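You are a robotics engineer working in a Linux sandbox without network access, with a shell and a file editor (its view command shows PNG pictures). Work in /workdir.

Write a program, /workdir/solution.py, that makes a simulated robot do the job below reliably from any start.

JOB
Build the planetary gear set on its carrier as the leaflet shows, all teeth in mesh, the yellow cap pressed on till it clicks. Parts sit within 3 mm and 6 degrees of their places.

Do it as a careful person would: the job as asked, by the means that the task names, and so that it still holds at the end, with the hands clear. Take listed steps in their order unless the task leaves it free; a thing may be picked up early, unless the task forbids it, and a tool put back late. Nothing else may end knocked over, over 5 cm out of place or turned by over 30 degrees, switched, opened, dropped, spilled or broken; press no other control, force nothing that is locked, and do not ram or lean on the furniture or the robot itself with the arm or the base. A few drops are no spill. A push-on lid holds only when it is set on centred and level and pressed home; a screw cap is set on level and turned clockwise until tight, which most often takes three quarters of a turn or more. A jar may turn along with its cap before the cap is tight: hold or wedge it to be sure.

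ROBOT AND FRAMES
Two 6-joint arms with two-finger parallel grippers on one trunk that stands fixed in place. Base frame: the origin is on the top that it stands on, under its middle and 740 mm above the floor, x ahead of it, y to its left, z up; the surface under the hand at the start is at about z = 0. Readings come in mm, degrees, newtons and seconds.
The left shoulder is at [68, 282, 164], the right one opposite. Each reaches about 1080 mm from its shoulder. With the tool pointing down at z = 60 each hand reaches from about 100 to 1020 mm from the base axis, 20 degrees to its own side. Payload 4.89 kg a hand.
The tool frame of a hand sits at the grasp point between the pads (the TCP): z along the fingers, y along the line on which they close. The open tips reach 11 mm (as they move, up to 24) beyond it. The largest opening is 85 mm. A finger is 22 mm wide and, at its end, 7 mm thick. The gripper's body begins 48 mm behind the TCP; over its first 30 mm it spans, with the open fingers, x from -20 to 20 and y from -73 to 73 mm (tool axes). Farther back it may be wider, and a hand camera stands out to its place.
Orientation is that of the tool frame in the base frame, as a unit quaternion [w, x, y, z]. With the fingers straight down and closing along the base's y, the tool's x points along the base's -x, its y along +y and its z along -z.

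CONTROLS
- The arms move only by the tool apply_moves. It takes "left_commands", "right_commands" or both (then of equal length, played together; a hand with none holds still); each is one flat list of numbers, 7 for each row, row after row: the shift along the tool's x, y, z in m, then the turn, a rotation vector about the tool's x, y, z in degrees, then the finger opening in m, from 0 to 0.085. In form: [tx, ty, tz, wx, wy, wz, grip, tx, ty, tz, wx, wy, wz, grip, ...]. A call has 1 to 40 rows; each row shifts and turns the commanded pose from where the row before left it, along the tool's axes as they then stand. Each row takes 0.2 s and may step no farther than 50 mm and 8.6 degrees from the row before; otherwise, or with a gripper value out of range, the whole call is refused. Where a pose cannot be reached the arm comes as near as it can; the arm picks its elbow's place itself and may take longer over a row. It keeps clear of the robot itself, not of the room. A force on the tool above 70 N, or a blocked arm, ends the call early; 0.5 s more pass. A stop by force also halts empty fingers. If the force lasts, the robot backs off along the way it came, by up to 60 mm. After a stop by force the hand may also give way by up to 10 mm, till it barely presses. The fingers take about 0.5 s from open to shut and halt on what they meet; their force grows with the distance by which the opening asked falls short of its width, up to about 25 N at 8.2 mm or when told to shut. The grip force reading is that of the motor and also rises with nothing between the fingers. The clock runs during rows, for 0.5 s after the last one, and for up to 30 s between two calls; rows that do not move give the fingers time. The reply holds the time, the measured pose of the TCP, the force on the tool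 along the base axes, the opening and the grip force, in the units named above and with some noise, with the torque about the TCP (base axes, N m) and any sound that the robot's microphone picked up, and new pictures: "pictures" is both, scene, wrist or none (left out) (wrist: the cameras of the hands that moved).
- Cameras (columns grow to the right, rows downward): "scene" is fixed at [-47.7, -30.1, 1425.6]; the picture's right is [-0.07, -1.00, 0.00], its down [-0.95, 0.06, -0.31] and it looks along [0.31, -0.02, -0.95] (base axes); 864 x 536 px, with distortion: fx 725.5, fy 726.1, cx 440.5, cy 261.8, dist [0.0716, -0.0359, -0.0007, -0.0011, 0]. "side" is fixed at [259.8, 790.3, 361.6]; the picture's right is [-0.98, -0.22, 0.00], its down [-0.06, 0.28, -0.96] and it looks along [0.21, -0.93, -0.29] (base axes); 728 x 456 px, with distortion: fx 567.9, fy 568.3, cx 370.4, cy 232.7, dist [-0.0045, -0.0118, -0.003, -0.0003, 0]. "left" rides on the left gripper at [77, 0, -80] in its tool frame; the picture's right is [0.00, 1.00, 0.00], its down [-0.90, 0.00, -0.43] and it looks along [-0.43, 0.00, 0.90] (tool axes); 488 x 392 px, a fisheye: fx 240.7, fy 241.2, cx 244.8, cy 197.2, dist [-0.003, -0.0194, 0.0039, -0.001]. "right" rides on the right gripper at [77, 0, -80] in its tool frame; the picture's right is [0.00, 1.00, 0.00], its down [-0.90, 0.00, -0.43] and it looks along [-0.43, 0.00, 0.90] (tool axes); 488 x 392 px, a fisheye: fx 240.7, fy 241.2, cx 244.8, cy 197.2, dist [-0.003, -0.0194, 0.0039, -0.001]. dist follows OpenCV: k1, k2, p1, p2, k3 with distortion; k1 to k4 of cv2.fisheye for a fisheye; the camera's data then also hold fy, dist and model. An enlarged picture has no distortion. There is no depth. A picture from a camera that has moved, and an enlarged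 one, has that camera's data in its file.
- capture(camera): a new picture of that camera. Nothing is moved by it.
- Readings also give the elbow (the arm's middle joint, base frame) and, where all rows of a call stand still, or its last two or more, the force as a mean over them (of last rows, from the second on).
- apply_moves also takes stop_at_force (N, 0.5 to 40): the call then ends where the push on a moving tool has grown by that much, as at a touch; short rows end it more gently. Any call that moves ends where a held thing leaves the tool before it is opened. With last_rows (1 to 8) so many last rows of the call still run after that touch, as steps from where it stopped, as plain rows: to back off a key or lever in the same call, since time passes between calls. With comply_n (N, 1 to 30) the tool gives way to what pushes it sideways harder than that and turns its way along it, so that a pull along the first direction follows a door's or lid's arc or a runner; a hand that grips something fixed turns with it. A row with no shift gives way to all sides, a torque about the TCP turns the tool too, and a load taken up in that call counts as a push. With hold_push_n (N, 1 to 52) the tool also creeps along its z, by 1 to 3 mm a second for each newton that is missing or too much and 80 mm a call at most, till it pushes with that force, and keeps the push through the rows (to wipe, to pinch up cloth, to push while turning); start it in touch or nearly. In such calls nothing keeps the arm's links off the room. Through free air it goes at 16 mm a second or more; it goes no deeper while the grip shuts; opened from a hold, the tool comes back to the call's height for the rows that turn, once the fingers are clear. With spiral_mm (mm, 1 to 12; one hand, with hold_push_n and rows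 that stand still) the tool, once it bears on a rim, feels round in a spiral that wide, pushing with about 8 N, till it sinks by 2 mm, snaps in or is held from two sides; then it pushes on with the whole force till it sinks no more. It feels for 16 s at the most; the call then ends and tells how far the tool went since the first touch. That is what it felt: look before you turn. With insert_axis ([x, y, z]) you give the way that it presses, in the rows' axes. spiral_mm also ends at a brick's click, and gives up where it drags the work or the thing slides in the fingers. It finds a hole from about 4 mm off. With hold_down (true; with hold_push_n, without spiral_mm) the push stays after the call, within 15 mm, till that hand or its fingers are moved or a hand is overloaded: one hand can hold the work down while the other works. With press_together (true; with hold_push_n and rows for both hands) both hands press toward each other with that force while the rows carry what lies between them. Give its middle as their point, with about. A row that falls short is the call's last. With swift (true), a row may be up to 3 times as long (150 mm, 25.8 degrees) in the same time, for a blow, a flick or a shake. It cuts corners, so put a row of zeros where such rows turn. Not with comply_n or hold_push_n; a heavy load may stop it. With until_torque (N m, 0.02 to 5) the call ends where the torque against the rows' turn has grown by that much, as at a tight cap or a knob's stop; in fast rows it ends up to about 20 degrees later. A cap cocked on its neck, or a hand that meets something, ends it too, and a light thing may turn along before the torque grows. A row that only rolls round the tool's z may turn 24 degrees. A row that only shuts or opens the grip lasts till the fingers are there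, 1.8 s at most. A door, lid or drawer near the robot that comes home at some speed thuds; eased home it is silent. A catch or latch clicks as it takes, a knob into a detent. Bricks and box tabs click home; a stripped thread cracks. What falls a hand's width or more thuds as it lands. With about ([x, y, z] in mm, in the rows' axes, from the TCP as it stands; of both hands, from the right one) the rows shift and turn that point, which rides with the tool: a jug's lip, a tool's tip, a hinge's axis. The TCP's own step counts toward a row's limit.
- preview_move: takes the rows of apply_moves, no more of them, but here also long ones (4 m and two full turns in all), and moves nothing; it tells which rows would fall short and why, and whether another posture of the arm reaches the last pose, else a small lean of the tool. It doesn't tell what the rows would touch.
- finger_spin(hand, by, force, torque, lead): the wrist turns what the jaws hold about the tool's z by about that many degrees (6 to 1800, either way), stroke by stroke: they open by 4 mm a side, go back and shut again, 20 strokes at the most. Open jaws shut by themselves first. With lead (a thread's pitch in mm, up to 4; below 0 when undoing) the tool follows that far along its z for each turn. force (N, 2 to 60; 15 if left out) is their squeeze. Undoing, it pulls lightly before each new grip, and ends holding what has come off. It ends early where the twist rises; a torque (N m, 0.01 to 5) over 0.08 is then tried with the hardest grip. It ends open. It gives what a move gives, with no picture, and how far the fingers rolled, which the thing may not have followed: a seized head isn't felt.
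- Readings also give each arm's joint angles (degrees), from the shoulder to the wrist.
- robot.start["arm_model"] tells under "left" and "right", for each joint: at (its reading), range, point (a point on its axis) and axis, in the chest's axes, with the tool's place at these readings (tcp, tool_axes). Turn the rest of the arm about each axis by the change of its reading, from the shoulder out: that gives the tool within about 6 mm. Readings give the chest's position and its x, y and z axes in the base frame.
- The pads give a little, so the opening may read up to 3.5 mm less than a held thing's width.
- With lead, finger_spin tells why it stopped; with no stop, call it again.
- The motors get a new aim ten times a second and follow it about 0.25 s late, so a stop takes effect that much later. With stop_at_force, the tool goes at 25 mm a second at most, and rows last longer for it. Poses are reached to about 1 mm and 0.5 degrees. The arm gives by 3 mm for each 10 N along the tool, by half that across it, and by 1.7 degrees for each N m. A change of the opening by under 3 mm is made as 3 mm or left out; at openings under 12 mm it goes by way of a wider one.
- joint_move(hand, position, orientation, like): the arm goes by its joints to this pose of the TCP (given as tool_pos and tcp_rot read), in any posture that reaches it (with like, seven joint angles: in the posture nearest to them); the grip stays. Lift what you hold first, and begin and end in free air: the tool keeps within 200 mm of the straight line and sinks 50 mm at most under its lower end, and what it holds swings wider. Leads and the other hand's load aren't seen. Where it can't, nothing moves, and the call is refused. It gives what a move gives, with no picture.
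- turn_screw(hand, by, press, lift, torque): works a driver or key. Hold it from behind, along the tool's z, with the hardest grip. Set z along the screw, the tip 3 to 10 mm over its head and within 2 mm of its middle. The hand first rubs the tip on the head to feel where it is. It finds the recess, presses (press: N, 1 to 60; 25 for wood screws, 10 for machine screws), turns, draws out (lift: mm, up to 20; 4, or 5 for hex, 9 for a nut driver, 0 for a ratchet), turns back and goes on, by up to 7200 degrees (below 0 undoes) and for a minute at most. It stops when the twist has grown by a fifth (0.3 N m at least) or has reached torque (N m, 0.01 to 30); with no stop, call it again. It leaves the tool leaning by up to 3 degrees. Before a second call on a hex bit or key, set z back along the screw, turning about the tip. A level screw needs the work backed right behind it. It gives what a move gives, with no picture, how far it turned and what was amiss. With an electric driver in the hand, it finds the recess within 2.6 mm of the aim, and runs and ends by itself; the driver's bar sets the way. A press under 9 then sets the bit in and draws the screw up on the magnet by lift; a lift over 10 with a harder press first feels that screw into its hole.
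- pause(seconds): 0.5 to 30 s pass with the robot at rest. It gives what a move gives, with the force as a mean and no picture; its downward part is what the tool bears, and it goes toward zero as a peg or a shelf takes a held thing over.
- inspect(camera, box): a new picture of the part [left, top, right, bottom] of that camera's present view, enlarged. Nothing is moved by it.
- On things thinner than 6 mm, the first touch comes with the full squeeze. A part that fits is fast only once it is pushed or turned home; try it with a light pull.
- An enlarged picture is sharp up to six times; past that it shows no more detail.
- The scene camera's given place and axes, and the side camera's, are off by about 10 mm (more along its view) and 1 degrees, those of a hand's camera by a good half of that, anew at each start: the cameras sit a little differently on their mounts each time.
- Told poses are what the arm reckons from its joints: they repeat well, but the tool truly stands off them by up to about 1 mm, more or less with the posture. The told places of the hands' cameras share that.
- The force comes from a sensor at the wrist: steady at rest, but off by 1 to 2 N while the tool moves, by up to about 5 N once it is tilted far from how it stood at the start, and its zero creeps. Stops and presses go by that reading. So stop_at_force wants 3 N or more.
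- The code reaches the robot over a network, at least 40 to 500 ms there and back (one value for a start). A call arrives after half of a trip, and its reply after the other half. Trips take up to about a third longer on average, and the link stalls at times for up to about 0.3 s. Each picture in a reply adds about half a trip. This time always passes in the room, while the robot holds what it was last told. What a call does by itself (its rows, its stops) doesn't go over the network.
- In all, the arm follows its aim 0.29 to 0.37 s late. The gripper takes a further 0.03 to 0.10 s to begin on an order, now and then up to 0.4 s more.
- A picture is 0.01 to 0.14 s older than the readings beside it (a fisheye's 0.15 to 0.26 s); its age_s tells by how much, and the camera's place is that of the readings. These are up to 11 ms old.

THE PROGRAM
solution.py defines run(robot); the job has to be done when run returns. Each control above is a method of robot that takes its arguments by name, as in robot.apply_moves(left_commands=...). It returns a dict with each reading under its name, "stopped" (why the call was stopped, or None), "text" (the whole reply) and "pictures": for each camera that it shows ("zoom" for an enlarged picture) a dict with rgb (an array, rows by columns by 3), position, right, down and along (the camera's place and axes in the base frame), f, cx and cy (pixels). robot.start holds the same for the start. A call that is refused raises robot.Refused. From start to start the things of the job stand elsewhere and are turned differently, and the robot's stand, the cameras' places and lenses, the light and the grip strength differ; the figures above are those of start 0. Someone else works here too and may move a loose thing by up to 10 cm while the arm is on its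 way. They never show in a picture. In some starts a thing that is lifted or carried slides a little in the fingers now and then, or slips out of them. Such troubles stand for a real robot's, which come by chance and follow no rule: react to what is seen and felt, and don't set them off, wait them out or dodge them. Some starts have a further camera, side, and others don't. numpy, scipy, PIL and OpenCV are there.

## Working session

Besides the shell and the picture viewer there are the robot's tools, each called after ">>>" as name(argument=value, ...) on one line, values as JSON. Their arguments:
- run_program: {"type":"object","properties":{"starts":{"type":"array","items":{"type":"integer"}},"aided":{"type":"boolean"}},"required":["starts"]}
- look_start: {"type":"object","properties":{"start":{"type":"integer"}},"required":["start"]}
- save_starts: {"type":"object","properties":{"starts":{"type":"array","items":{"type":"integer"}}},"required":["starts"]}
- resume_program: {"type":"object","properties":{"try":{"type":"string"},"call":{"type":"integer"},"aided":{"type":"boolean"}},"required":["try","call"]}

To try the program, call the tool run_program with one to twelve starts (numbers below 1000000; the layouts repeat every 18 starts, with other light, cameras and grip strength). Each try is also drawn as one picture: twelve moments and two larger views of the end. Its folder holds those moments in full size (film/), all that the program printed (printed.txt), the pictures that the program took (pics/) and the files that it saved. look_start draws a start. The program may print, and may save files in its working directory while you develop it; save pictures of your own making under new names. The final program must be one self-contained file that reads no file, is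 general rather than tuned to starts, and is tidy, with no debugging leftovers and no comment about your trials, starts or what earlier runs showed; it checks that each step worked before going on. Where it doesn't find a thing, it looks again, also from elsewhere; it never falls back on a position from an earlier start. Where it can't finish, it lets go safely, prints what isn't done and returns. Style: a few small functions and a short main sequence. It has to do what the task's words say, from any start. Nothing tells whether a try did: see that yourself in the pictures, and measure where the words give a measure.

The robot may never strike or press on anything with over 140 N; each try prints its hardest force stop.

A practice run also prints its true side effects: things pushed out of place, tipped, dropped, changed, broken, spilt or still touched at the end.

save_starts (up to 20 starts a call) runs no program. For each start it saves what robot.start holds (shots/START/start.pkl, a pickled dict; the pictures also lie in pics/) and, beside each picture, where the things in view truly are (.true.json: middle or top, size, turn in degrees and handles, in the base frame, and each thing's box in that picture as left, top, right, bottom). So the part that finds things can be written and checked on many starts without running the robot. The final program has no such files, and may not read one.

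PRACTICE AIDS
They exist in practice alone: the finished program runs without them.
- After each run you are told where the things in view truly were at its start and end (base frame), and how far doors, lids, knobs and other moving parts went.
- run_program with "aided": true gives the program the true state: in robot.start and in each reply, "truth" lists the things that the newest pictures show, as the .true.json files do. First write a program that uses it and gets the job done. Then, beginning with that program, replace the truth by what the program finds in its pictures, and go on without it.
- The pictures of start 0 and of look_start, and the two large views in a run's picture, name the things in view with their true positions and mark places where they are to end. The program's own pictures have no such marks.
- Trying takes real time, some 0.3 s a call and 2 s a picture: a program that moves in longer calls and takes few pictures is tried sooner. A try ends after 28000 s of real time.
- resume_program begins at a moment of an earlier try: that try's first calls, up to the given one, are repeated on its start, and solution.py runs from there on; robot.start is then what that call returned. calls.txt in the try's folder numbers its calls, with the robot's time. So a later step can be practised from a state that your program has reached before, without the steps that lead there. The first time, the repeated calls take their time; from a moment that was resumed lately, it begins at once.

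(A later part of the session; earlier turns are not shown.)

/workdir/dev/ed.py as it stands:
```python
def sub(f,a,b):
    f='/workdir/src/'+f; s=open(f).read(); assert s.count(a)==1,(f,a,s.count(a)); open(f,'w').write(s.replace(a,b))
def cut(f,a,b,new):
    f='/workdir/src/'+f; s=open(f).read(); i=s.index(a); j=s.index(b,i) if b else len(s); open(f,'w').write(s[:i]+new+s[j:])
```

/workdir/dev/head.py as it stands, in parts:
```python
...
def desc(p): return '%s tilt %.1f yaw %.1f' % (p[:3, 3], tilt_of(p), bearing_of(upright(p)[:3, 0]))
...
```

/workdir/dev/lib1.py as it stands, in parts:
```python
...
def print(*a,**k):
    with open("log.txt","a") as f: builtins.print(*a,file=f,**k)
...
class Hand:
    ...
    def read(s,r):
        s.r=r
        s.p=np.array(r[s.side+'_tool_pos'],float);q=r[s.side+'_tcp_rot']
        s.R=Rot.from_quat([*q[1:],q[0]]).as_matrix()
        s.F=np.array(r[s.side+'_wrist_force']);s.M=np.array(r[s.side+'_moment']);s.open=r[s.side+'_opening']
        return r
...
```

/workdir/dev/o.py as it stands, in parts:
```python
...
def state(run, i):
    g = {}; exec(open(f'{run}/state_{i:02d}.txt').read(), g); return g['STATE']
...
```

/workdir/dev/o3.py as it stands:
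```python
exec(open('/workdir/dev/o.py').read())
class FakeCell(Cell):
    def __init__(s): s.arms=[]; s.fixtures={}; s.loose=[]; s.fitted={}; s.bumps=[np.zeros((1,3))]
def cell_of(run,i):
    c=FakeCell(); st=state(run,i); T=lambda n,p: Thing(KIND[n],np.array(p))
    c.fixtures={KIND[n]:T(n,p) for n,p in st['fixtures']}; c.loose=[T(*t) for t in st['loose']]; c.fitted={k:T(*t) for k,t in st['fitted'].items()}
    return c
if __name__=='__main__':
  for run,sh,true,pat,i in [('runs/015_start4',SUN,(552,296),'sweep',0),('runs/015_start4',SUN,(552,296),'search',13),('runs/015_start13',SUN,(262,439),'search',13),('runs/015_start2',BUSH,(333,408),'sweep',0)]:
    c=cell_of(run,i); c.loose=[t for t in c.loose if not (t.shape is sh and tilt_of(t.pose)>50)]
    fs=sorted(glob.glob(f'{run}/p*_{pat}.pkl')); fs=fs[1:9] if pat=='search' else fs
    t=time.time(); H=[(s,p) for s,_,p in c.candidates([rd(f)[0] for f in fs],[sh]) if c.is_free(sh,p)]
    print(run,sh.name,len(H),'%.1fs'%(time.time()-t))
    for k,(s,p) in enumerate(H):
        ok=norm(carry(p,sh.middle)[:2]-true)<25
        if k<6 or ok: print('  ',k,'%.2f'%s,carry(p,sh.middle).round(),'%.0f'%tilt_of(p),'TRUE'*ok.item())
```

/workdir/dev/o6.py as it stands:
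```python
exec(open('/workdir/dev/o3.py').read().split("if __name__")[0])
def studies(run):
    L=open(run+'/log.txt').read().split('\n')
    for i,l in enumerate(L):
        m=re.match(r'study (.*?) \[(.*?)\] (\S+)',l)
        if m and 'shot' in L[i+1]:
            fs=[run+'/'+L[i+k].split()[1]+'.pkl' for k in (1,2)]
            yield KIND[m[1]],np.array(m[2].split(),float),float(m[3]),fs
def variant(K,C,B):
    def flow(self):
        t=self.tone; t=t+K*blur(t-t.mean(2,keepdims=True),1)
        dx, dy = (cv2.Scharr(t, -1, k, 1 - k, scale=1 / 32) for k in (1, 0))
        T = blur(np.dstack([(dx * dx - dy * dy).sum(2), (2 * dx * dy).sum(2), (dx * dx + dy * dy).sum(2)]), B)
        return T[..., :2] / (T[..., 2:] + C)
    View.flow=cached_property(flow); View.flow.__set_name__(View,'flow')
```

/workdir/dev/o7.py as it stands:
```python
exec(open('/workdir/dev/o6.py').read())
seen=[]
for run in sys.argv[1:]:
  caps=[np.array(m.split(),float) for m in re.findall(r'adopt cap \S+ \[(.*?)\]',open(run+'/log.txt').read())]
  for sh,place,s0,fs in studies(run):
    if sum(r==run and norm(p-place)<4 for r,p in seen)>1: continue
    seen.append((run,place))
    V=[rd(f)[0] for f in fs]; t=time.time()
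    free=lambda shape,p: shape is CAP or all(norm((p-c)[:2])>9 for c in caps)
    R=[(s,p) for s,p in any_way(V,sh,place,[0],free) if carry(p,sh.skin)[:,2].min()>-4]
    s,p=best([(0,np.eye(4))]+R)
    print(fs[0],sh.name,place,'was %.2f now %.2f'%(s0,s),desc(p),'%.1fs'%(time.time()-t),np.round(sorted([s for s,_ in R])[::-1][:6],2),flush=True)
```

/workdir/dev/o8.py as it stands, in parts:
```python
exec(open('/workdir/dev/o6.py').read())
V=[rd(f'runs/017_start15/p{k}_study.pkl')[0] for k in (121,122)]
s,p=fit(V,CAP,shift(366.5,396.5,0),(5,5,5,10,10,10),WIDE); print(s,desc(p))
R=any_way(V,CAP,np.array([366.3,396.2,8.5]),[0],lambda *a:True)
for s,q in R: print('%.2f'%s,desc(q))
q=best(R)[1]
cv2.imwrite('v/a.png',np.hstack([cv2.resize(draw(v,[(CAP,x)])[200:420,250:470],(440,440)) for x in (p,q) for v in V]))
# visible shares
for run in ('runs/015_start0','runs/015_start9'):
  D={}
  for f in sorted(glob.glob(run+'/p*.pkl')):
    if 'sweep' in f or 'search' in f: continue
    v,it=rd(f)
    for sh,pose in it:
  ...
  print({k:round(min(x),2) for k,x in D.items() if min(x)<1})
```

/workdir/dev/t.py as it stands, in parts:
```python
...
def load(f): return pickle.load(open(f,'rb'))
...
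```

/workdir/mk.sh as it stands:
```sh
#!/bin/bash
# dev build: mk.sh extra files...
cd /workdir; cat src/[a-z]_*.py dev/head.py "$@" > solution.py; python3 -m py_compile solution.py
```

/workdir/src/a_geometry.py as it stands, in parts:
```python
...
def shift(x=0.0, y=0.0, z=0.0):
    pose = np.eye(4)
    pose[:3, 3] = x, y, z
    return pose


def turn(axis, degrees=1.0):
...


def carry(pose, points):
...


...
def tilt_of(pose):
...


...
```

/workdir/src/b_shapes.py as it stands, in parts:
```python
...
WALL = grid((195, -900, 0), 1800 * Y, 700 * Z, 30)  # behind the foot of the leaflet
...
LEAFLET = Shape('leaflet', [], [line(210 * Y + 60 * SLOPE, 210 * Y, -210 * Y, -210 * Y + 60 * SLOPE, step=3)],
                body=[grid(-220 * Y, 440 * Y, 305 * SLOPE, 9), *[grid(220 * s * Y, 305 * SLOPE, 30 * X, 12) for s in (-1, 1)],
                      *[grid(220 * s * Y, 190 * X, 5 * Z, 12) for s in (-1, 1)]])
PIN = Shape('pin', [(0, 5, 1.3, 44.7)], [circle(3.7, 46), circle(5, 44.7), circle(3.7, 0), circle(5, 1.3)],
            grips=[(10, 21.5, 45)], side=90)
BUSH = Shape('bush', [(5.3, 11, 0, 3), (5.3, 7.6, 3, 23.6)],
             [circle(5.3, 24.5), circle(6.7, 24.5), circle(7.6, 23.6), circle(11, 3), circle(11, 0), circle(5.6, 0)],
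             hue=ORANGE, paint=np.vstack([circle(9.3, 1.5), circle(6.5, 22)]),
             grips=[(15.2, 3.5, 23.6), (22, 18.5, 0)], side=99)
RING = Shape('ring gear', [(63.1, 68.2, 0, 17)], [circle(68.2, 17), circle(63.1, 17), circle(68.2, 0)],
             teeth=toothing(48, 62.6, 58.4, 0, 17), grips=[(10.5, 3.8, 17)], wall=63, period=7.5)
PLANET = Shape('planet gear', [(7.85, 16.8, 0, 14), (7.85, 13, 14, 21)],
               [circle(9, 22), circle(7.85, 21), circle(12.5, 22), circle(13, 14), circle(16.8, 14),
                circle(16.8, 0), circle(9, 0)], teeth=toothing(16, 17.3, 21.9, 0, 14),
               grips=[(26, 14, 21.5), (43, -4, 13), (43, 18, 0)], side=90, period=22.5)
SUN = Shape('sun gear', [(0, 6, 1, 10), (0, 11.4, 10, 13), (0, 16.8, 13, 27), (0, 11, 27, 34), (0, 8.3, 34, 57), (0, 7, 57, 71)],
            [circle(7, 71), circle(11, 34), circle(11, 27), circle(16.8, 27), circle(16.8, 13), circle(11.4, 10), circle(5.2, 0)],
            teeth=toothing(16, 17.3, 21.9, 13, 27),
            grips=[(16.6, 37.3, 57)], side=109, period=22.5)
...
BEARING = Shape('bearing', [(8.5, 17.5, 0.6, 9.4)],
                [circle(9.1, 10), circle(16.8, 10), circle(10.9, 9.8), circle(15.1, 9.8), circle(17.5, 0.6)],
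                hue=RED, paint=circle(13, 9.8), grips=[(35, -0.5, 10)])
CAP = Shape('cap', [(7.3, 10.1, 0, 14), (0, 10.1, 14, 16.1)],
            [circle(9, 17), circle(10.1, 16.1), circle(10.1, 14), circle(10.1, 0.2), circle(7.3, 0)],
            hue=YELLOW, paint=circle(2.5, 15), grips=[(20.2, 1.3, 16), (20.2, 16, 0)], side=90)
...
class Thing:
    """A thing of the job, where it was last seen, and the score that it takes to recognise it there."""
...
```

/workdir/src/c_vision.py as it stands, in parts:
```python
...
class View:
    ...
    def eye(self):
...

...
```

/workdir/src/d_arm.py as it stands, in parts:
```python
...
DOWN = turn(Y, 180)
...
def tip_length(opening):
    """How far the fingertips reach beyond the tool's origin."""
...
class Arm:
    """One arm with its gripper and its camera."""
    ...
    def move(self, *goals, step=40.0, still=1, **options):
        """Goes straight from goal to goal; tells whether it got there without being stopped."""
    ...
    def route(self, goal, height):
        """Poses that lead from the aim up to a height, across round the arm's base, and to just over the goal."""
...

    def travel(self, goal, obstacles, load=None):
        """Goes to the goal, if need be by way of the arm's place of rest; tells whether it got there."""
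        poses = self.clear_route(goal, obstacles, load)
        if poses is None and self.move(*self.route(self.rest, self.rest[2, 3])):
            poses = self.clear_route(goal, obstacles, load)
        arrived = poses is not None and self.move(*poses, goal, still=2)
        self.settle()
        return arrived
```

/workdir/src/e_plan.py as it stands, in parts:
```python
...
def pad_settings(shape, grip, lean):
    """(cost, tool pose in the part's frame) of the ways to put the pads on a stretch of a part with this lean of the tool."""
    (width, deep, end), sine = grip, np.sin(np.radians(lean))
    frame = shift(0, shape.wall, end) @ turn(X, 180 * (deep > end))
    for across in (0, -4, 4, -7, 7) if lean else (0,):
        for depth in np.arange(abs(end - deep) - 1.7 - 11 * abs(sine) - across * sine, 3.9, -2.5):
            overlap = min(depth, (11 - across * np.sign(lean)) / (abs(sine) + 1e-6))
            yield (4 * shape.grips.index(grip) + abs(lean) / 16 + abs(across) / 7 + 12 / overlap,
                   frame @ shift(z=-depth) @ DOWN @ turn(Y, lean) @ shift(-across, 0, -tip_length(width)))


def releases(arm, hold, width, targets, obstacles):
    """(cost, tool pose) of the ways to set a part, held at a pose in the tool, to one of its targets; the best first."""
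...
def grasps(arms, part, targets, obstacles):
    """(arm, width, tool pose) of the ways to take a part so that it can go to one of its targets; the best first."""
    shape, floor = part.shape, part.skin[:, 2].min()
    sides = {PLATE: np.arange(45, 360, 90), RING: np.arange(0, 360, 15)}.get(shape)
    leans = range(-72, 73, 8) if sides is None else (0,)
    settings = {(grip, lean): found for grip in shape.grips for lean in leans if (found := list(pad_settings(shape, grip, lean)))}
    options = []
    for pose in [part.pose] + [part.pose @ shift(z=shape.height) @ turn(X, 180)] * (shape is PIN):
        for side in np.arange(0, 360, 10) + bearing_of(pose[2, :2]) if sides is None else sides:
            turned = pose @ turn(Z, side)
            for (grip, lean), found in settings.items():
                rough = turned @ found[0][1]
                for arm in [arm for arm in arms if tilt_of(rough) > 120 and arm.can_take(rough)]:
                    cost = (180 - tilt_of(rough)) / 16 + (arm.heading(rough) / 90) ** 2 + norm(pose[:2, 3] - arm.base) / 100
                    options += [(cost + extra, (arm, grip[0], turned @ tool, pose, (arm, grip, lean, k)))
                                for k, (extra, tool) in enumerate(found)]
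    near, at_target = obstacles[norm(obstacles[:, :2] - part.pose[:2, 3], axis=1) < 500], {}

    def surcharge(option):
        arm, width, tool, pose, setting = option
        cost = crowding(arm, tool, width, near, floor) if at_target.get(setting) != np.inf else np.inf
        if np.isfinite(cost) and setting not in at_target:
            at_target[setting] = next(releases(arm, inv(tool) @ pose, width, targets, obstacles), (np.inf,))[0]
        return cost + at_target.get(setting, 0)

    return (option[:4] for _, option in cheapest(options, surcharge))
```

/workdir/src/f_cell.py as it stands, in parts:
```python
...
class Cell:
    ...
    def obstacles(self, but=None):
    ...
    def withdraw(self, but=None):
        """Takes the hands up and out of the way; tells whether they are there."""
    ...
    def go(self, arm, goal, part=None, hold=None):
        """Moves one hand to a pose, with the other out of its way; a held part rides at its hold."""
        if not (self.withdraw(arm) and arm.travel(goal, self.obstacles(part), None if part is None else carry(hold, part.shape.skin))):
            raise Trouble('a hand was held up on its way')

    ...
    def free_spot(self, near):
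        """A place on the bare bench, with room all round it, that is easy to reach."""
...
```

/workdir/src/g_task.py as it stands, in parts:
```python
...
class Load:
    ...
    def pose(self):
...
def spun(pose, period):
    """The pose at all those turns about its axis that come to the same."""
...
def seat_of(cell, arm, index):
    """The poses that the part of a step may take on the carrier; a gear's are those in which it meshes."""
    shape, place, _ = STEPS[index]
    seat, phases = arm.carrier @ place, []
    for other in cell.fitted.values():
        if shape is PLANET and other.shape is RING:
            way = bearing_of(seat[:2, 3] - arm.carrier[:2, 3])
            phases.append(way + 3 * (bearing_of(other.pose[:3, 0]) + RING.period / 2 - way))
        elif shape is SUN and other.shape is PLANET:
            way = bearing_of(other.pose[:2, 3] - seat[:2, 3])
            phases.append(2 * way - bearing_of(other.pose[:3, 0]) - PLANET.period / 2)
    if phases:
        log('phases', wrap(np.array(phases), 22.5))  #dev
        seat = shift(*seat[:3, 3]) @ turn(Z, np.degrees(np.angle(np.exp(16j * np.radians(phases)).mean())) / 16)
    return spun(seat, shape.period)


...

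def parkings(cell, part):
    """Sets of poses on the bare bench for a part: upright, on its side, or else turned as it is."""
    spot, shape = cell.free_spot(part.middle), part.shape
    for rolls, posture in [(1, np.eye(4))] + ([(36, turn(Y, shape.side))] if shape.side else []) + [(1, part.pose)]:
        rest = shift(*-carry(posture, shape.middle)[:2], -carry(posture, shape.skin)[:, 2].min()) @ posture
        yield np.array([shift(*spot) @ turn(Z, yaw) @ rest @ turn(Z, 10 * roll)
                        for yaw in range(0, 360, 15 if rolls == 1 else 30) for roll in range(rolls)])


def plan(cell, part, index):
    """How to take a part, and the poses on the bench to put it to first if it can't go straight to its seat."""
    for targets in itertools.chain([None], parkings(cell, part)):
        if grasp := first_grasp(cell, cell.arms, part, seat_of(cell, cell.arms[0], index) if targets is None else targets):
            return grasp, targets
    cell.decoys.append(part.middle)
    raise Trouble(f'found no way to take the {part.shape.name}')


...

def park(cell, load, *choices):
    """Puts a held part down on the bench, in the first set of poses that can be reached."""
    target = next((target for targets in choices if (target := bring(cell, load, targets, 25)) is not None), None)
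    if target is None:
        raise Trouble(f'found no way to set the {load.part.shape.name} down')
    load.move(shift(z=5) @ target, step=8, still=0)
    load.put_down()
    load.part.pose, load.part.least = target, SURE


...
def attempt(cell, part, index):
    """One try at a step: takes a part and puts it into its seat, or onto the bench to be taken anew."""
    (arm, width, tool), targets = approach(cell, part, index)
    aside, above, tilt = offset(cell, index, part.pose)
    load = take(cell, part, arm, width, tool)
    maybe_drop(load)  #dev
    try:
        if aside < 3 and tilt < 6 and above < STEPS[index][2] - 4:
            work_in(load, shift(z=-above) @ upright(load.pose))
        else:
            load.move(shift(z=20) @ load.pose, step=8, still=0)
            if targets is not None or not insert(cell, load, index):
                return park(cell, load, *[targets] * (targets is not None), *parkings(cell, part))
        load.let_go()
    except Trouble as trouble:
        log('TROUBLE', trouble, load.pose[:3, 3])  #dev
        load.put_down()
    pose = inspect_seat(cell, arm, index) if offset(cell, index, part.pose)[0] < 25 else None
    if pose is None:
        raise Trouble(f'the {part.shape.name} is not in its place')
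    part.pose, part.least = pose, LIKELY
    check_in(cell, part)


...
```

View /workdir/v/a.png

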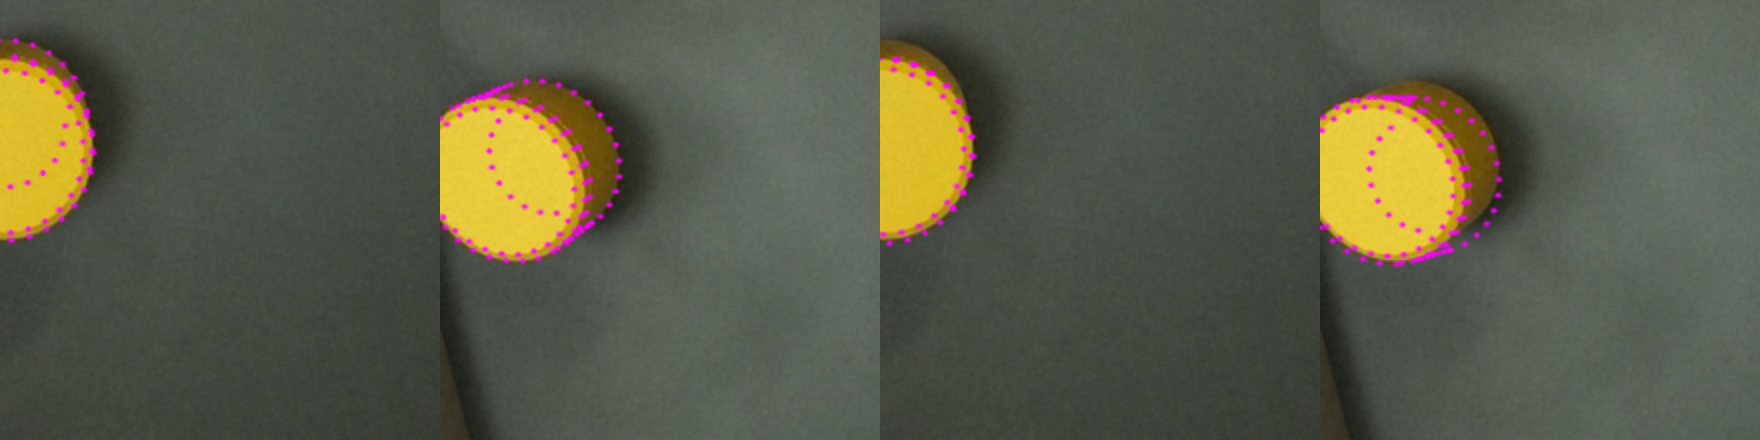

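```bash
cd /workdir && cat > /tmp/e.py <<'E'
exec(open('/workdir/dev/ed.py').read())
sub('b_shapes.py',"[(7.3, 10.1, 0, 14), (0, 10.1, 14, 16.1)]","[(7.3, 10.1, 0, 16.1), (0, 7.6, 7, 16.1)]")
E
python3 /tmp/e.py; python3 dev/o8.py | head -14;  python3 dev/o7.py runs/017_start15 | grep cap; grep -n 'STEP 13' -A12 runs/017_start4/log.txt | cut -c1-200; grep -n 'fixture\|bins' runs/017_start4/log.txt; cat dev/o4.py | head -40
```

```text
0.9639065 [366.71 396.61  -0.3 ] tilt 0.5 yaw 0.0
0.96 [366.69 396.59  -0.3 ] tilt 0.5 yaw 0.0
0.96 [366.71 396.62  -0.3 ] tilt 0.5 yaw 0.0
0.96 [366.71 396.61  -0.3 ] tilt 0.5 yaw 0.0
0.96 [366.7  396.6   -0.31] tilt 0.5 yaw 0.0
0.94 [368.24 396.13  -0.12] tilt 6.1 yaw 154.4
0.94 [368.22 396.13   0.1 ] tilt 6.0 yaw 154.4
0.96 [366.7  396.6   -0.33] tilt 0.5 yaw 0.0
0.96 [366.73 396.64  -0.31] tilt 0.6 yaw 0.0
0.96 [366.73 396.63  -0.33] tilt 0.6 yaw 0.1
0.94 [368.46 395.94   0.06] tilt 7.1 yaw 103.6
0.96 [366.69 396.58  -0.32] tilt 0.5 yaw 0.0
0.96 [366.79 396.58  -0.36] tilt 0.7 yaw -0.0
{('seen', 'pin'): 1.0, ('held.pkl', 'pin'): 1.0, ('seat.pkl', 'bush'): 1.0, ('seen', 'ring gear'): 1.0, ('held.pkl', 'planet gear'): 1.0, ('seat.pkl', 'planet gear'): 1.0}
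runs/017_start15/p121_study.pkl cap [366.31 396.25   8.5 ] was 0.98 now 0.96 [366.72 396.63  -0.32] tilt 0.6 yaw 0.0 4.3s [0.96 0.96 0.96 0.96 0.96 0.96]
runs/017_start15/p128_study.pkl cap [227.43  57.9    8.5 ] was 0.84 now 0.75 [228.71  65.86   9.95] tilt 91.0 yaw -89.6 4.1s [0.75 0.74 0.6  0.59 0.59 0.58]
runs/017_start15/p132_study.pkl cap [227.91  57.87   8.5 ] was 0.84 now 0.72 [228.76  66.12  10.22] tilt 90.7 yaw -90.0 4.1s [0.72 0.58 0.58 0.57 0.57 0.56]
606:STEP 13 call 470 time 753.4 cpu 130
607-phases [4.92 7.06 6.4  4.63]
608-TROUBLE found no way to take the sun gear [550.59 297.2   17.64]
609-   r t762 [ 459.9 -419.4  340.2] miss [0.   0.7  0.2  0.23 0.23 0.23] F [-0.2  0.4  0.3] M [-0.05, 0.01, 0.01] open 85.2 0.1  
610-   l t765 [582.2 289.3 219.7] miss [ 0.24  0.46 -0.15  0.1  -0.13  0.37] F [-0.4 -0.2 -0.5] M [0.02, -0.07, 0.04] open 85.2 0.2  
611-   shot p098_search [('sun gear', [552.0, 296.0, 18.0], 109)]
612-hints [('0.33', array([536., 298.,  12.])), ('0.13', array([595., 131.,  12.])), ('0.13', array([593.,  91.,  12.])), ('0.13', array([479., 248.,  12.])), ('0.09', array([598., 160.,  12.]))]
613-   l t769 [581.4 286.1 131.9] miss [-0.29  0.85  0.05  0.21 -0.14  0.17] F [-0.7  0.6 -0.6] M [-0.09, -0.13, 0.03] open 85.2 0.1  
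614-   l t772 [598.6 353.8 131.4] miss [-0.27  0.3  -0.63 -0.01 -0.06  0.08] F [-0.8 -0.8 -1.1] M [0.11, -0.13, 0.03] open 85.2 0.1  
615-study sun gear [535.85 297.55  12.  ] 0.13 [517.77 295.74  32.9 ] tilt 110.2 yaw 4.2
616-   shot p099_study [('sun gear', [552.0, 296.0, 18.0], 109)]
617-   shot p100_study [('sun gear', [552.0, 296.0, 18.0], 109)]
618-   l t778 [636.4 107.2 131.2] miss [-0.47 -0.36 -0.65 -0.28  0.31 -0.33] F [-0.8  0.  -1. ] M [-0.01, -0.12, 0.05] open 85.2 0.1  
11:fixture carrier 2.26 [381.99  -4.35   0.  ] tilt 0.0 yaw 0.0 4
12:fixture board 1.14 [352.5  268.21   0.  ] tilt 0.0 yaw 0.0 3
13:fixture leaflet 1.10 [603.27  53.47  -0.  ] tilt 0.0 yaw -2.5 225
43:fixture board [364.98 264.69  -0.04] tilt 0.0 yaw -0.1
44:fixture leaflet [612.01  41.77  -0.  ] tilt 0.0 yaw -1.6
57:bins 234 [ 624.24 -652.92    0.  ] [ 714.24 -382.92    0.  ]
exec(open('/workdir/dev/o3.py').read().split("if __name__")[0])
def covered(flat, things):
    mask = np.zeros(flat.rgb.shape[:2], np.uint8)
    for thing in things:
        pixels = flat.project(carry(thing.pose, thing.shape.edges[:, :3]) if thing.shape is BOARD else thing.skin)
        mask[tuple(pixels[flat.shows(pixels)].astype(int).T[::-1])] = 1
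    return cv2.dilate(mask, cv2.getStructuringElement(cv2.MORPH_ELLIPSE, (15, 15))) > 0
def prep(view):
    corners = view.ground(np.array([(0, 0), (0, 1), (1, 0), (1, 1)]) * view.rgb.shape[1::-1], 0)
    flat = view.overhead((corners.min(axis=0) + corners.max(axis=0)) / 2, min(np.ptp(corners, axis=0).max() / 2, 330), 1)
    flat.dev=norm(flat.tone - cv2.medianBlur(flat.tone.clip(0,255).astype(np.uint8), 81),axis=2)
    return flat
G=lambda a,s: cv2.GaussianBlur(a.astype(np.float32),(0,0),s)
def patches(flat,known):
    free=~covered(flat,known)&(flat.rgb.max(2)>0)
    odd=np.clip(flat.dev/20-0.4,0,1)*free
    flow=flat.flow*free[...,None]
    cue=np.sqrt(G(odd,8)*np.maximum(G(norm(flow,axis=2),8)-0.6*norm(G(flow,8),axis=2),0))*(1-2.5*G(odd,60))
    pk=(cue==cv2.dilate(cue,np.ones((35,35))))&(cue>0.06)
    return [(cue[y,x],flat.ground(np.array([x,y]),12)) for y,x in np.argwhere(pk)]
for run,i,pat,extra in [('runs/015_start4',13,'search',(552,296)),('runs/015_start13',13,'search',(262,439)),('runs/015_start2',0,'sweep',(333,408)),('runs/015_start9',0,'sweep',None)]:
    c=cell_of(run,i); c.loose=[t for t in c.loose if tilt_of(t.pose)<50]
    fs=sorted(glob.glob(f'{run}/p*_{pat}.pkl')); fs=fs[1:9] if pat=='search' else fs
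    F=[prep(rd(f)[0]) for f in fs]
    cases=[(None,extra)]*(extra is not None)+[(t,t.middle[:2]) for t in c.loose if t.shape not in (PIN,RING,PLATE)][:5]
    for t,true in cases:
        H=sorted([h for f in F for h in patches(f,c.things(t))],key=lambda h:-h[0])
        H=[h for h in H if c.is_free(BUSH,shift(*h[1][:2])) or norm(h[1][:2]-true)<25]
        H=[h for h in H if min(norm(h[1][:2]-b) for b in ((60,420),(60,-420)))>130 and norm(h[1][:2])>90]
        U=[]
        for h in H:
            if all(norm(h[1]-u[1])>25 for u in U): U.append(h)
        r=[k for k,h in enumerate(U) if norm(h[1][:2]-true)<25]
        print(run[-7:],t and t.shape.name,'rank',r[:1],'%.2f'%U[r[0]][0] if r else '', U[r[0]][1][:2]-true if r else '', ' '.join('%.2f(%d,%d)'%(s,*p[:2]) for s,p in U[:9]) if t is None else '')
```

```bash
cd /workdir && awk '/^STEP 8 /,/^STEP 9 /' runs/017_start15/log.txt | sed 's/  */ /g;s/miss.*F/F/' | grep -v 'shot\|hints\|also' | cut -c1-150 | head -70
```

```text
STEP 8 call 258 time 526.3 cpu 95
 preview right hand would fall short: row 2 (row 2: the arm would meet the robot's body; short by 16.0 mm and 0.0 degrees; no clear posture reaches th
 preview right hand would fall short: row 2 (row 2: the arm would meet the robot's body; short by 4.0 mm and 0.0 degrees; no clear posture reaches the
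PLAN ring gear [ 257.96 -412.85 0. ] tilt 0.0 yaw 5.0 | right [ 309.56 -376.71 29.5 ] tilt 0.0 yaw -55.0 
 l t533 [459. 419.7 340.5] F [ 1.1 -1. -0.2] M [0.14, 0.17, -0.02] open 85.0 0.1 
 r t538 [ 294.3 -463.4 175.6] F [ 1.2 -0.1 0.9] M [0.05, 0.18, -0.02] open 85.0 0.0 
seen 0.79 [ 258.02 -413.94 -0.84] tilt 0.5 yaw 4.4
 preview right hand would fall short: row 2 (row 2: the arm would meet the robot's body; short by 16.0 mm and 0.0 degrees; no clear posture reaches th
 preview right hand would fall short: row 2 (row 2: the arm would meet the robot's body; short by 4.0 mm and 0.0 degrees; no clear posture reaches the
 r t542 [ 309.9 -378. 93.8] F [-0.3 -0.7 1.2] M [0.11, -0.03, -0.01] open 85.0 0.0 
seen 0.76 [ 258.18 -413.99 -0.85] tilt 0.3 yaw 4.2
 preview right hand would fall short: row 2 (row 2: the arm would meet the robot's body; short by 16.0 mm and 0.0 degrees; no clear posture reaches th
 preview right hand would fall short: row 2 (row 2: the arm would meet the robot's body; short by 4.0 mm and 0.0 degrees; no clear posture reaches the
 r t546 [ 310.4 -378.1 52.1] F [ 0.1 -0.6 0.6] M [0.11, 0.02, -0.01] open 18.3 0.0 
 r t548 [ 310.5 -378.3 28.6] F [ 0.2 -0.7 1.2] M [0.13, 0.06, -0.02] open 18.3 0.1 
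 r t550 [ 310.7 -378.3 28.7] F [0.6 0.3 1.1] M [0.02, -0.02, -0.06] open 10.9 21.1 
 r t552 [ 310.8 -378. 48.9] F [ 0.6 -0.6 -3.5] M [0.24, -0.11, -0.03] open 11.7 20.3 
 r t554 [ 312.5 -356.6 127.3] F [-0.4 -0.4 0.5] M [0.09, -0.05, -0.01] open 0.0 15.8 stopped in row 4 (right hand): the held thing left the tool; the 
TROUBLE a hand was held up on its way [ 265.62 -398.72 97.73]
 r t556 [ 312.5 -356.5 127.3] F [-0.3 -0.5 0.6] M [0.11, -0.03, -0.02] open 18.7 0.1 
 r t557 [ 312.2 -356.7 142.5] F [0.3 0.3 0.7] M [-0.03, 0.04, -0.03] open 18.7 0.0 
 r t559 [ 312.1 -356.2 191.6] F [ 0. -0.5 1. ] M [0.1, 0.02, -0.02] open 18.7 0.1 
TROUBLE the ring gear is not in its place [ 265.64 -398.76 106.23]
 r t563 [ 297.8 -394.4 219.5] F [-0.2 0.1 0.9] M [0.01, 0.0, -0.03] open 85.0 0.0 
 r t566 [ 301.8 -406.4 211.3] F [ 0.1 -0.4 0.4] M [0.06, 0.03, -0.02] open 85.0 0.0 
 r t569 [ 298.4 -337.3 211.5] F [-0.3 -0.4 0.9] M [0.07, -0.03, -0.01] open 85.0 0.1 
study ring gear [ 267.25 -409.28 8.5 ] 0.74 [ 267.66 -408.96 -1.27] tilt 0.8 yaw -152.5
 preview right hand would fall short: row 2 (row 2: the arm would meet the robot's body; short by 18.0 mm and 0.0 degrees; no clear posture reaches th
 preview right hand would fall short: row 2 (row 2: the arm would meet the robot's body; short by 4.0 mm and 0.0 degrees; no clear posture reaches the
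PLAN ring gear [ 267.66 -408.96 -1.27] tilt 0.8 yaw -152.5 | right [ 313.71 -366.26 28.67] tilt 0.8 yaw -47.5 
 r t576 [ 308. -453.4 175.4] F [-0.2 0.3 0.9] M [-0.02, -0.01, -0.01] open 85.0 0.1 
seen 0.78 [ 267.35 -408.83 -0.83] tilt 0.5 yaw -152.6
 preview right hand would fall short: row 2 (row 2: the arm would meet the robot's body; short by 13.0 mm and 0.0 degrees; no clear posture reaches th
 r t580 [ 300.7 -355.8 93.6] F [0.4 0.3 1.4] M [-0.01, 0.07, -0.01] open 85.0 0.1 
seen 0.77 [ 267.48 -408.87 -0.63] tilt 0.6 yaw -152.5
 preview right hand would fall short: row 2 (row 2: the arm would meet the robot's body; short by 12.0 mm and 0.0 degrees; no clear posture reaches th
 r t584 [ 301.2 -355.9 52.8] F [ 0.5 -0.3 0.5] M [0.07, 0.09, -0.02] open 18.7 0.1 
 r t586 [ 301.9 -356.2 29. ] F [ 0. -0.1 0.9] M [0.03, 0.02, -0.01] open 18.7 0.0 
 r t588 [ 301.7 -356. 29. ] F [-0.6 0.8 1.5] M [0.02, 0.0, -0.05] open 10.9 21.1 
 r t590 [ 302. -356.2 48.7] F [ 0.2 -0.4 -3.4] M [0.25, -0.07, -0.03] open 11.7 20.9 
 r t592 [ 303.6 -335.3 126.9] F [ 0. -0.2 0.3] M [0.05, 0.0, -0.02] open 0.0 17.5 stopped in row 4 (right hand): the held thing left the tool; the com
TROUBLE a hand was held up on its way [ 275.2 -391.58 97.27]
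 r t594 [ 303.7 -335.3 126.9] F [-0.1 -0.1 0.1] M [0.04, 0.0, -0.02] open 18.7 0.0 
 r t595 [ 304. -335.2 141.9] F [ 0.4 -0.1 0.3] M [0.04, 0.08, -0.03] open 18.7 0.0 
 r t597 [ 303.6 -335.3 191.8] F [ 0.6 -0.5 -0.1] M [0.11, 0.1, -0.01] open 18.7 0.2 
TROUBLE the ring gear is not in its place [ 275.2 -391.59 105.77]
 r t600 [ 307.1 -386.1 219.9] F [ 0.1 -0.1 0.6] M [0.03, 0.03, -0.02] open 85.0 0.1 
 r t603 [ 313.9 -389.7 211.2] F [-0.3 0.2 0.9] M [0.0, -0.04, -0.01] open 85.0 0.0 
 r t607 [ 305.6 -319.8 210.8] F [ 0.7 -1. 0.4] M [0.15, 0.11, -0.01] open 85.0 0.1 
study ring gear [ 279.35 -394.1 8.5 ] 0.73 [ 279.34 -394.56 -0.81] tilt 0.3 yaw 2.4
 preview right hand would fall short: row 2 (row 2: the arm would meet the robot's body; short by 15.0 mm and 0.0 degrees; no clear posture reaches th
PLAN ring gear [ 279.34 -394.56 -0.81] tilt 0.3 yaw 2.4 | right [ 293.22 -333.14 28.75] tilt 0.3 yaw -12.6 
 r t612 [ 340.2 -408. 174.8] F [ 0.1 -0.6 0.2] M [0.1, 0.02, -0.02] open 85.0 0.1 
seen 0.78 [ 279.18 -394.58 -0.83] tilt 0.8 yaw 2.5
 preview right hand would fall short: row 2 (row 2: the arm would meet the robot's body; short by 16.0 mm and 0.0 degrees; no clear posture reaches th
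 r t616 [ 292.5 -333.2 93.6] F [ 0.3 -0.4 1. ] M [0.08, 0.06, 0.0] open 85.0 0.0 
seen 0.76 [ 279.35 -394.5 -0.83] tilt 0.3 yaw 2.5
 preview right hand would fall short: row 2 (row 2: the arm would meet the robot's body; short by 16.0 mm and 0.0 degrees; no clear posture reaches th
 r t620 [ 293.2 -333.3 52.4] F [ 0.6 -0.2 1.3] M [0.05, 0.09, 0.0] open 18.7 0.0 
 r t622 [ 293.4 -333.2 28.6] F [ 0.8 -0.5 0.2] M [0.08, 0.12, -0.01] open 18.7 0.1 
 r t624 [ 293.1 -332.9 28.6] F [ 0.1 -0.7 1.2] M [0.14, 0.12, 0.0] open 10.9 20.7 
 r t626 [ 293.3 -332.8 48.5] F [ 0.2 -0.2 -3.2] M [0.29, -0.01, -0.02] open 10.9 20.8 
 r t630 [339.2 44.8 86. ] F [-0.1 -0.2 -2.9] M [0.21, 0.14, 0.01] open 12.1 20.5 
held 0.31 moved [-0.13 1.49 12.54] turned [-10.28 0.08 -0.37]
 r t634 [335.2 42.2 147.8] F [ 0. -0.1 0.3] M [0.04, 0.03, 0.0] open 0.0 17.7 stopped in row 4 (right hand): the held thing left the tool; the command
TROUBLE a hand was held up on its way [382.96 -0.1 111.57]
 r t636 [335.2 42.3 147.8] F [ 0. -0.3 0.4] M [0.08, 0.04, 0.01] open 18.7 0.0 
 r t637 [333.7 43. 162.7] F [ 0.1 -0.9 0.8] M [0.15, 0.03, -0.01] open 18.7 0.1 
 r t639 [329.9 46.3 212.1] F [ 0.4 -1.2 0.5] M [0.2, 0.07, 0.0] open 18.7 0.1 
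 r t642 [389.3 4.4 170. ] F [ 0.2 -0.3 1. ] M [0.09, 0.04, -0.01] open 85.0 0.0 
```

```bash
cd /workdir && for d in runs/01[4-7]_*; do echo "$d $(awk '/^STEP 8 /,/^STEP 9 /' $d/log.txt | grep -m1 -o 'open 1\?[0-9]\.[0-9] [0-9.]*') $(awk '/^STEP 8 /,/^STEP 9 /' $d/log.txt | grep '^held\|height' | sed 's/moved.*turned//;s/  */ /g' | tr '\n' ';' | cut -c1-200)"; done; python3 - <<'E'
import pickle,glob
d=pickle.load(open(glob.glob('/workdir/shots/0/start.pkl')[0],'rb')); print(d.keys()); print(d['text'][:1500])
E
```

```text
runs/014_start13  
runs/014_start19  
runs/014_start5 open 18.9 0.1 held 0.42 [-1.49 0.04 -0.16]; height -0.4 [-0.13 0.49];
runs/014_start6 open 17.9 0.1 held 0.40 [-1.33 0.17 -0.26]; height -1.0 [0.5 0.16];
runs/015_start0 open 17.9 0.0 held 0.43 [-2.68 0.95 0.24]; height -0.7 [ 0.62 -0.6 ];
runs/015_start13 open 18.0 0.1 held 0.54 [-0.83 0.27 0.06]; height -0.1 [0.3 0.12];
runs/015_start19 open 18.0 0.2 held 0.39 [-0.93 1.74 -0.11]; height -0.6 [-0.09 -0.4 ];
runs/015_start2  
runs/015_start4 open 18.4 0.0 held 0.23 [-7.25 -2.66 -0.98]; height 1.4 [0.57 0.04];
runs/015_start9 open 18.9 0.0 held 0.44 [-0.76 0.2 0.33]; height -0.4 [-0.07 0.09];
runs/016_start15  
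runs/016_start16 open 17.9 0.1 held 0.37 [-0.51 0.17 0.5 ]; height -1.0 [-0.01 -0.28];
runs/016_start2  
runs/016_start4  
runs/017_start15 open 18.3 0.0 held 0.31 [-10.28 0.08 -0.37];held 0.34 [-8.49 0.58 -0.16];held 0.35 [-8.07 -0.08 -0.16];
runs/017_start2  
runs/017_start4 open 19.2 0.1 held 0.26 [-1.19 -0.22 -2.21]; height -3.0 [ 0.2 -0.16]; height -0.8 [0.49 0.16];
dict_keys(['stopped', 'text', 'time_s', 'left_tool_pos', 'left_tcp_rot', 'left_wrist_force', 'left_moment', 'left_opening', 'left_gripper_force', 'left_joint angles', 'left_elbow', 'right_tool_pos', 'right_tcp_rot', 'right_wrist_force', 'right_moment', 'right_opening', 'right_gripper_force', 'right_joint angles', 'right_elbow', 'chest position', 'chest axes', 'pictures', 'arm_model'])
time_s: 0.0
left_tool_pos: [576.9, 315.3, 317.8]
left_tcp_rot: [0.0, 0.0, 1.0, 0.0]
left_wrist_force: [0.0, 0.0, 0.0]
left_moment: [0.0, 0.0, 0.0]
left_opening: 85.2
left_gripper_force: 0.3
left_joint angles: [-3.3, 2.6, 0.0, 91.6, 94.2, 90.0, -3.3]
left_elbow: [79.9, 414.1, 588.8]
right_tool_pos: [512.5, -229.4, 357.9]
right_tcp_rot: [0.001, 0.001, 1.0, 0.0]
right_wrist_force: [0.0, 0.0, 0.0]
right_moment: [0.0, 0.0, 0.0]
right_opening: 85.2
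right_gripper_force: 0.1
right_joint angles: [7.0, -2.7, 0.0, 91.0, 88.5, 90.0, 7.1]
right_elbow: [40.0, -415.1, 589.0]
chest position: [0.2, 0.0, 164.2]
chest axes: [[1.0, 0.0, 0.0], [0.0, 1.0, 0.0], [0.0, 0.0, 1.0]]
```

```bash
cd /workdir && cat > /tmp/e.py <<'E'
exec(open('/workdir/dev/ed.py').read())
sub('b_shapes.py',"grips=[(10.5, 3.8, 17)]","grips=[(10.5, -0.2, 17)]")
sub('d_arm.py',"def travel(self, goal, obstacles, load=None):","def travel(self, goal, obstacles, load=None, step=40.0):")
sub('d_arm.py',"self.move(*self.route(self.rest, self.rest[2, 3])):","self.move(*self.route(self.rest, self.rest[2, 3]), step=step):")
sub('d_arm.py',"self.move(*poses, goal, still=2)","self.move(*poses, goal, step=step, still=2)")
sub('f_cell.py',"""        if not (self.withdraw(arm) and arm.travel(goal, self.obstacles(part), None if part is None else carry(hold, part.shape.skin))):
""","""        load = () if part is None else (carry(hold, part.shape.skin), 14 if part.shape is RING else 40)
        if not (self.withdraw(arm) and arm.travel(goal, self.obstacles(part), *load)):
""")
sub('f_cell.py',"a held part rides at its hold.","a held part rides at its hold, the heavy ring slowly.")
sub('g_task.py',"""    seat, phases = arm.carrier @ place, []
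""","""    seat, phases = arm.carrier @ place, []
    if shape is RING:  # It is let go just over its seat, since the inner finger would meet the carrier.
        seat = shift(z=3.5) @ seat
""")
sub('e_plan.py',"range(-72, 73, 8)","range(-88, 89, 8)")
sub('e_plan.py',"""    for across in (0, -4, 4, -7, 7) if lean else (0,):
""","""    beyond = max(0, abs(lean) - 60) / 7
    for across in (0, -4, 4, -7, 7) if lean else (0,):
""")
sub('e_plan.py',"shift(-across, 0, -tip_length(width)))","shift(-across, 0, beyond - tip_length(width)))")
cut('g_task.py','def parkings(','def plan(','''def parkings(cell, part):
    """Sets of poses on the bare bench for a part: upright, on its side and handy to be set upright, or else turned as it is."""
    spot, shape = cell.free_spot(part.middle), part.shape

    def resting(posture, step):
        rest = shift(*-carry(posture, shape.middle)[:2], -carry(posture, shape.skin)[:, 2].min()) @ posture
        return np.array([shift(*spot) @ turn(Z, yaw) @ rest for yaw in range(0, 360, step)])

    yield (erect := resting(np.eye(4), 15))
    lying = resting(turn(Y, shape.side), 30) if shape.side else []
    if handy := [pose for pose in lying if next(grasps(cell.arms, Thing(shape, pose), erect, cell.obstacles(part)), None)]:
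        yield np.vstack([spun(pose, 10) for pose in handy])
    yield resting(part.pose, 15)


''')
sub('g_task.py',"def park(cell, load, *choices):","def park(cell, load, planned):")
sub('g_task.py','''in the first set of poses that can be reached."""
''','''if it can in one of the planned poses."""
    choices = itertools.chain([planned] * (planned is not None), parkings(cell, load.part))
''')
sub('g_task.py',"park(cell, load, *[targets] * (targets is not None), *parkings(cell, part))","park(cell, load, targets)")
E
python3 /tmp/e.py; cat > dev/o9.py <<'E'
exec(open('/workdir/dev/o3.py').read().split("if __name__")[0])
class R:
    start=pickle.load(open('/workdir/shots/0/start.pkl','rb'))
def full(run,i):
    c=cell_of(run,i); c.arms=[Arm(R,s) for s in ('left','right')]; c.decoys=[]
    for a,d in zip(c.arms,state(run,i)['arms']): a.carrier=np.array(d['carrier']); a.reaches=lambda *p:True
    c.clutter=WALL + c.fixtures[LEAFLET].pose[0, 3] * X
    return c
def chain(c,part,i):
    for k in range(4):
        t=time.time()
        try: (arm,w,tool),T=plan(c,part,i)
        except Trouble as e: print('   ',e,'%.1fs'%(time.time()-t)); return
        hold=inv(tool)@part.pose
        print('   ',desc(part.pose),'|',arm.side,w,desc(tool@DOWN),'lean %.0f'%(180-tilt_of(hold)),'staged'*(T is not None),'%.1fs'%(time.time()-t))
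        if T is None: return
        part.pose=next(releases(arm,hold,w,T,c.obstacles(part)))[1]@hold
if __name__=='__main__':
    c=full('runs/017_start4',13); part=[t for t in c.loose if t.shape is SUN][0]; chain(c,part,13)
    for sh,i,tilts in ((RING,8,[0]),(PIN,0,[90]),(BUSH,4,[99,180]),(PLANET,9,[90,180]),(SUN,13,[109]),(BEARING,15,[90]),(CAP,16,[90,180])):
        for tl in tilts:
            for yaw in (0,180):
                c=full('runs/015_start9',i); part=[t for t in c.loose if t.shape is sh][0]
                p=turn(Z,yaw)@turn(Y,tl); part.pose=shift(*c.free_spot(np.array([560,-100,0])))@shift(z=-carry(p,sh.skin)[:,2].min())@p
                print(sh.name,tl,yaw); chain(c,part,i)
E
timeout 550 python3 dev/o9.py
```

```text
phases [4.92 7.06 6.4  4.63]
    [517.18 294.15  29.26] tilt 109.1 yaw 16.5 | left 16.6 [571.35 299.09  31.42] tilt 21.1 yaw 5.2 lean 88 staged 8.1s
phases [4.92 7.06 6.4  4.63]
    [513.22 126.13  29.73] tilt 109.0 yaw -50.0 | left 16.6 [539.14  66.09  29.36] tilt 56.3 yaw -57.1 lean 56  0.6s
ring gear 0 0
    [ 530.   -213.53    0.  ] tilt 0.0 yaw 0.0 | right 10.5 [ 513.69 -152.68   25.5 ] tilt 0.0 yaw 15.0 lean 0  0.0s
ring gear 0 180
    [ 530.   -213.53    0.  ] tilt 0.0 yaw 180.0 | right 10.5 [ 513.69 -152.68   25.5 ] tilt 0.0 yaw 15.0 lean 0  0.0s
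pin 90 0
    [ 576.   -213.53    5.  ] tilt 90.0 yaw -180.0 | right 10 [ 530.26 -213.53   27.13] tilt 34.0 yaw 0.0 lean 56  0.3s
pin 90 180
    [ 484.   -213.53    5.  ] tilt 90.0 yaw 0.0 | right 10 [ 529.74 -213.53   27.13] tilt 34.0 yaw -0.0 lean 56  0.3s
bush 99 0
    [ 530.   -213.53   11.33] tilt 99.0 yaw 0.0 | right 15.2 [ 549.81 -213.53   28.43] tilt 11.0 yaw 0.0 lean 88 staged 10.6s
    [ 336.45 -185.18   11.33] tilt 99.0 yaw 60.0 | right 15.2 [ 352.94 -156.62   26.26] tilt 43.0 yaw 60.0 lean 56  0.6s
bush 99 180
    [ 530.   -213.53   11.33] tilt 99.0 yaw 180.0 | right 15.2 [ 497.02 -213.53   26.26] tilt 43.0 yaw -0.0 lean 56  0.5s
bush 180 0
    [ 530.   -213.53   24.5 ] tilt 180.0 yaw 180.0 | right 22 [ 518.13 -217.85   33.75] tilt 32.0 yaw 20.0 lean 148 staged 16.4s
    [ 352.98 -168.66   11.33] tilt 99.0 yaw 50.0 | left 15.2 [ 322.11 -186.48   24.41] tilt 59.0 yaw -150.0 lean 40  1.4s
bush 180 180
    [ 530.   -213.53   24.5 ] tilt 180.0 yaw -0.0 | right 22 [ 518.13 -217.85   33.75] tilt 32.0 yaw 20.0 lean 148 staged 16.1s
    [ 352.98 -168.66   11.33] tilt 99.0 yaw -130.0 | left 15.2 [ 322.11 -186.48   24.41] tilt 59.0 yaw -150.0 lean 40  1.4s
planet gear 90 0
phases [-8.73]
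    [ 530.   -232.94   21.9 ] tilt 90.0 yaw 0.0 | right 43 [ 539.31 -232.94   39.41] tilt 2.0 yaw -0.0 lean 88 staged 8.2s
phases [-8.73]
    [ 426.72 -296.68   21.9 ] tilt 90.0 yaw 30.0 | right 43 [ 450.02 -283.23   29.99] tilt 58.0 yaw 30.0 lean 32 staged 3.8s
phases [-8.73]
    [ 530.   -232.94    0.  ] tilt 0.0 yaw 15.0 | right 26 [ 530.   -232.94   39.21] tilt 0.0 yaw 25.0 lean 0  0.2s
planet gear 90 180
phases [-8.73]
    [ 530.   -232.94   21.9 ] tilt 90.0 yaw 180.0 | right 43 [ 504.63 -232.94   33.31] tilt 42.0 yaw -0.0 lean 48 staged 3.0s
phases [-8.73]
    [ 417.5  -291.18   -0.  ] tilt 0.0 yaw -165.0 | right 26 [ 417.5  -291.18   39.21] tilt 0.0 yaw 15.0 lean 0  0.2s
planet gear 180 0
phases [-8.73]
    [ 530.   -232.94   22.  ] tilt 180.0 yaw 180.0 | right 43 [ 519.21 -236.87   29.9 ] tilt 32.0 yaw 20.0 lean 148 staged 11.8s
phases [-8.73]
    [ 464.53 -324.5    21.9 ] tilt 90.0 yaw 50.0 | right 43 [ 442.56 -337.18   33.31] tilt 42.0 yaw 30.0 lean 48 staged 2.0s
phases [-8.73]
    [ 361.25 -252.35   -0.  ] tilt 0.0 yaw 45.0 | right 26 [ 361.25 -252.35   39.21] tilt 0.0 yaw 27.7 lean 0  0.3s
planet gear 180 180
phases [-8.73]
    [ 530.   -232.94   22.  ] tilt 180.0 yaw -0.0 | right 43 [ 519.21 -236.87   29.9 ] tilt 32.0 yaw 20.0 lean 148 staged 11.5s
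phases [-8.73]
    [ 464.53 -324.5    21.9 ] tilt 90.0 yaw -130.0 | right 43 [ 442.56 -337.18   33.31] tilt 42.0 yaw 30.0 lean 48 staged 1.9s
phases [-8.73]
    [ 361.25 -252.35    0.  ] tilt 0.0 yaw -135.0 | right 26 [ 361.25 -252.35   39.21] tilt 0.0 yaw 27.6 lean 0  0.2s
sun gear 109 0
phases [-2.08  2.01 -1.72 -6.91]
    [ 530.   -232.94   29.73] tilt 109.0 yaw 0.0 | right 16.6 [ 584.39 -232.94   32.  ] tilt 21.0 yaw 0.0 lean 88 staged 3.4s
phases [-2.08  2.01 -1.72 -6.91]
    [ 444.68 -346.78   29.73] tilt 109.0 yaw 30.0 | right 16.6 [ 500.68 -314.45   28.51] tilt 53.0 yaw 30.0 lean 56  0.2s
sun gear 109 180
phases [-2.08  2.01 -1.72 -6.91]
    [ 530.   -232.94   29.73] tilt 109.0 yaw 180.0 | left 16.6 [ 465.33 -232.94   28.51] tilt 53.0 yaw 180.0 lean 56  0.4s
bearing 90 0
    [530.   -97.06  17.5 ] tilt 90.0 yaw 0.0 | right 35 [542.85 -97.06  35.94] tilt 2.0 yaw -0.0 lean 88 staged 0.4s
    [ 431.92 -157.79   17.5 ] tilt 90.0 yaw 30.0 | right 35 [ 454.14 -144.96   26.73] tilt 50.0 yaw 30.0 lean 40  0.5s
bearing 90 180
    [530.   -97.06  17.5 ] tilt 90.0 yaw 180.0 | right 35 [505.44 -97.06  29.69] tilt 42.0 yaw -0.0 lean 48  0.4s
cap 90 0
    [530.   -97.06  10.1 ] tilt 90.0 yaw 0.0 | right 20.2 [544.69 -97.06  29.83] tilt 2.0 yaw -0.0 lean 88 staged 4.0s
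    [ 447.64 -178.96   10.1 ] tilt 90.0 yaw 30.0 | right 20.2 [ 472.27 -164.73   25.52] tilt 50.0 yaw 30.0 lean 40  0.2s
cap 90 180
    [530.   -97.06  10.1 ] tilt 90.0 yaw 180.0 | right 20.2 [502.78 -97.06  27.92] tilt 42.0 yaw -0.0 lean 48  0.4s
cap 180 0
    [530.   -97.06  17.  ] tilt 180.0 yaw 180.0 | right 20.2 [ 516.65 -104.77   28.14] tilt 40.0 yaw 30.0 lean 140 staged 8.9s
    [ 443.61 -151.04   10.1 ] tilt 90.0 yaw 60.0 | right 20.2 [ 420.04 -164.66   27.92] tilt 42.0 yaw 30.0 lean 48  0.3s
cap 180 180
    [530.   -97.06  17.  ] tilt 180.0 yaw -0.0 | right 20.2 [ 516.65 -104.77   28.14] tilt 40.0 yaw 30.0 lean 140 staged 9.1s
    [ 443.61 -151.04   10.1 ] tilt 90.0 yaw -120.0 | right 20.2 [ 420.04 -164.66   27.92] tilt 42.0 yaw 30.0 lean 48  0.2s
```

```bash
cd /workdir && for d in runs/01[3-7]_*; do awk -v d=$d '/^STEP/{s=$2} /heard/{match($0,/heard[^]]*/); print d, "step", s, substr($0,RSTART,RLENGTH)}' $d/log.txt; done | cut -c1-140; ./mk.sh
```

```text
runs/014_start5 step 16 heard: snap'
runs/014_start6 step 16 heard: snap'
runs/015_start0 step 17 heard: snap'
runs/015_start19 step 17 heard: snap'
runs/015_start9 step 17 heard: snap', 'stops so far: 1, the hardest at 70 N'
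runs/016_start16 step 16 heard: snap'
```

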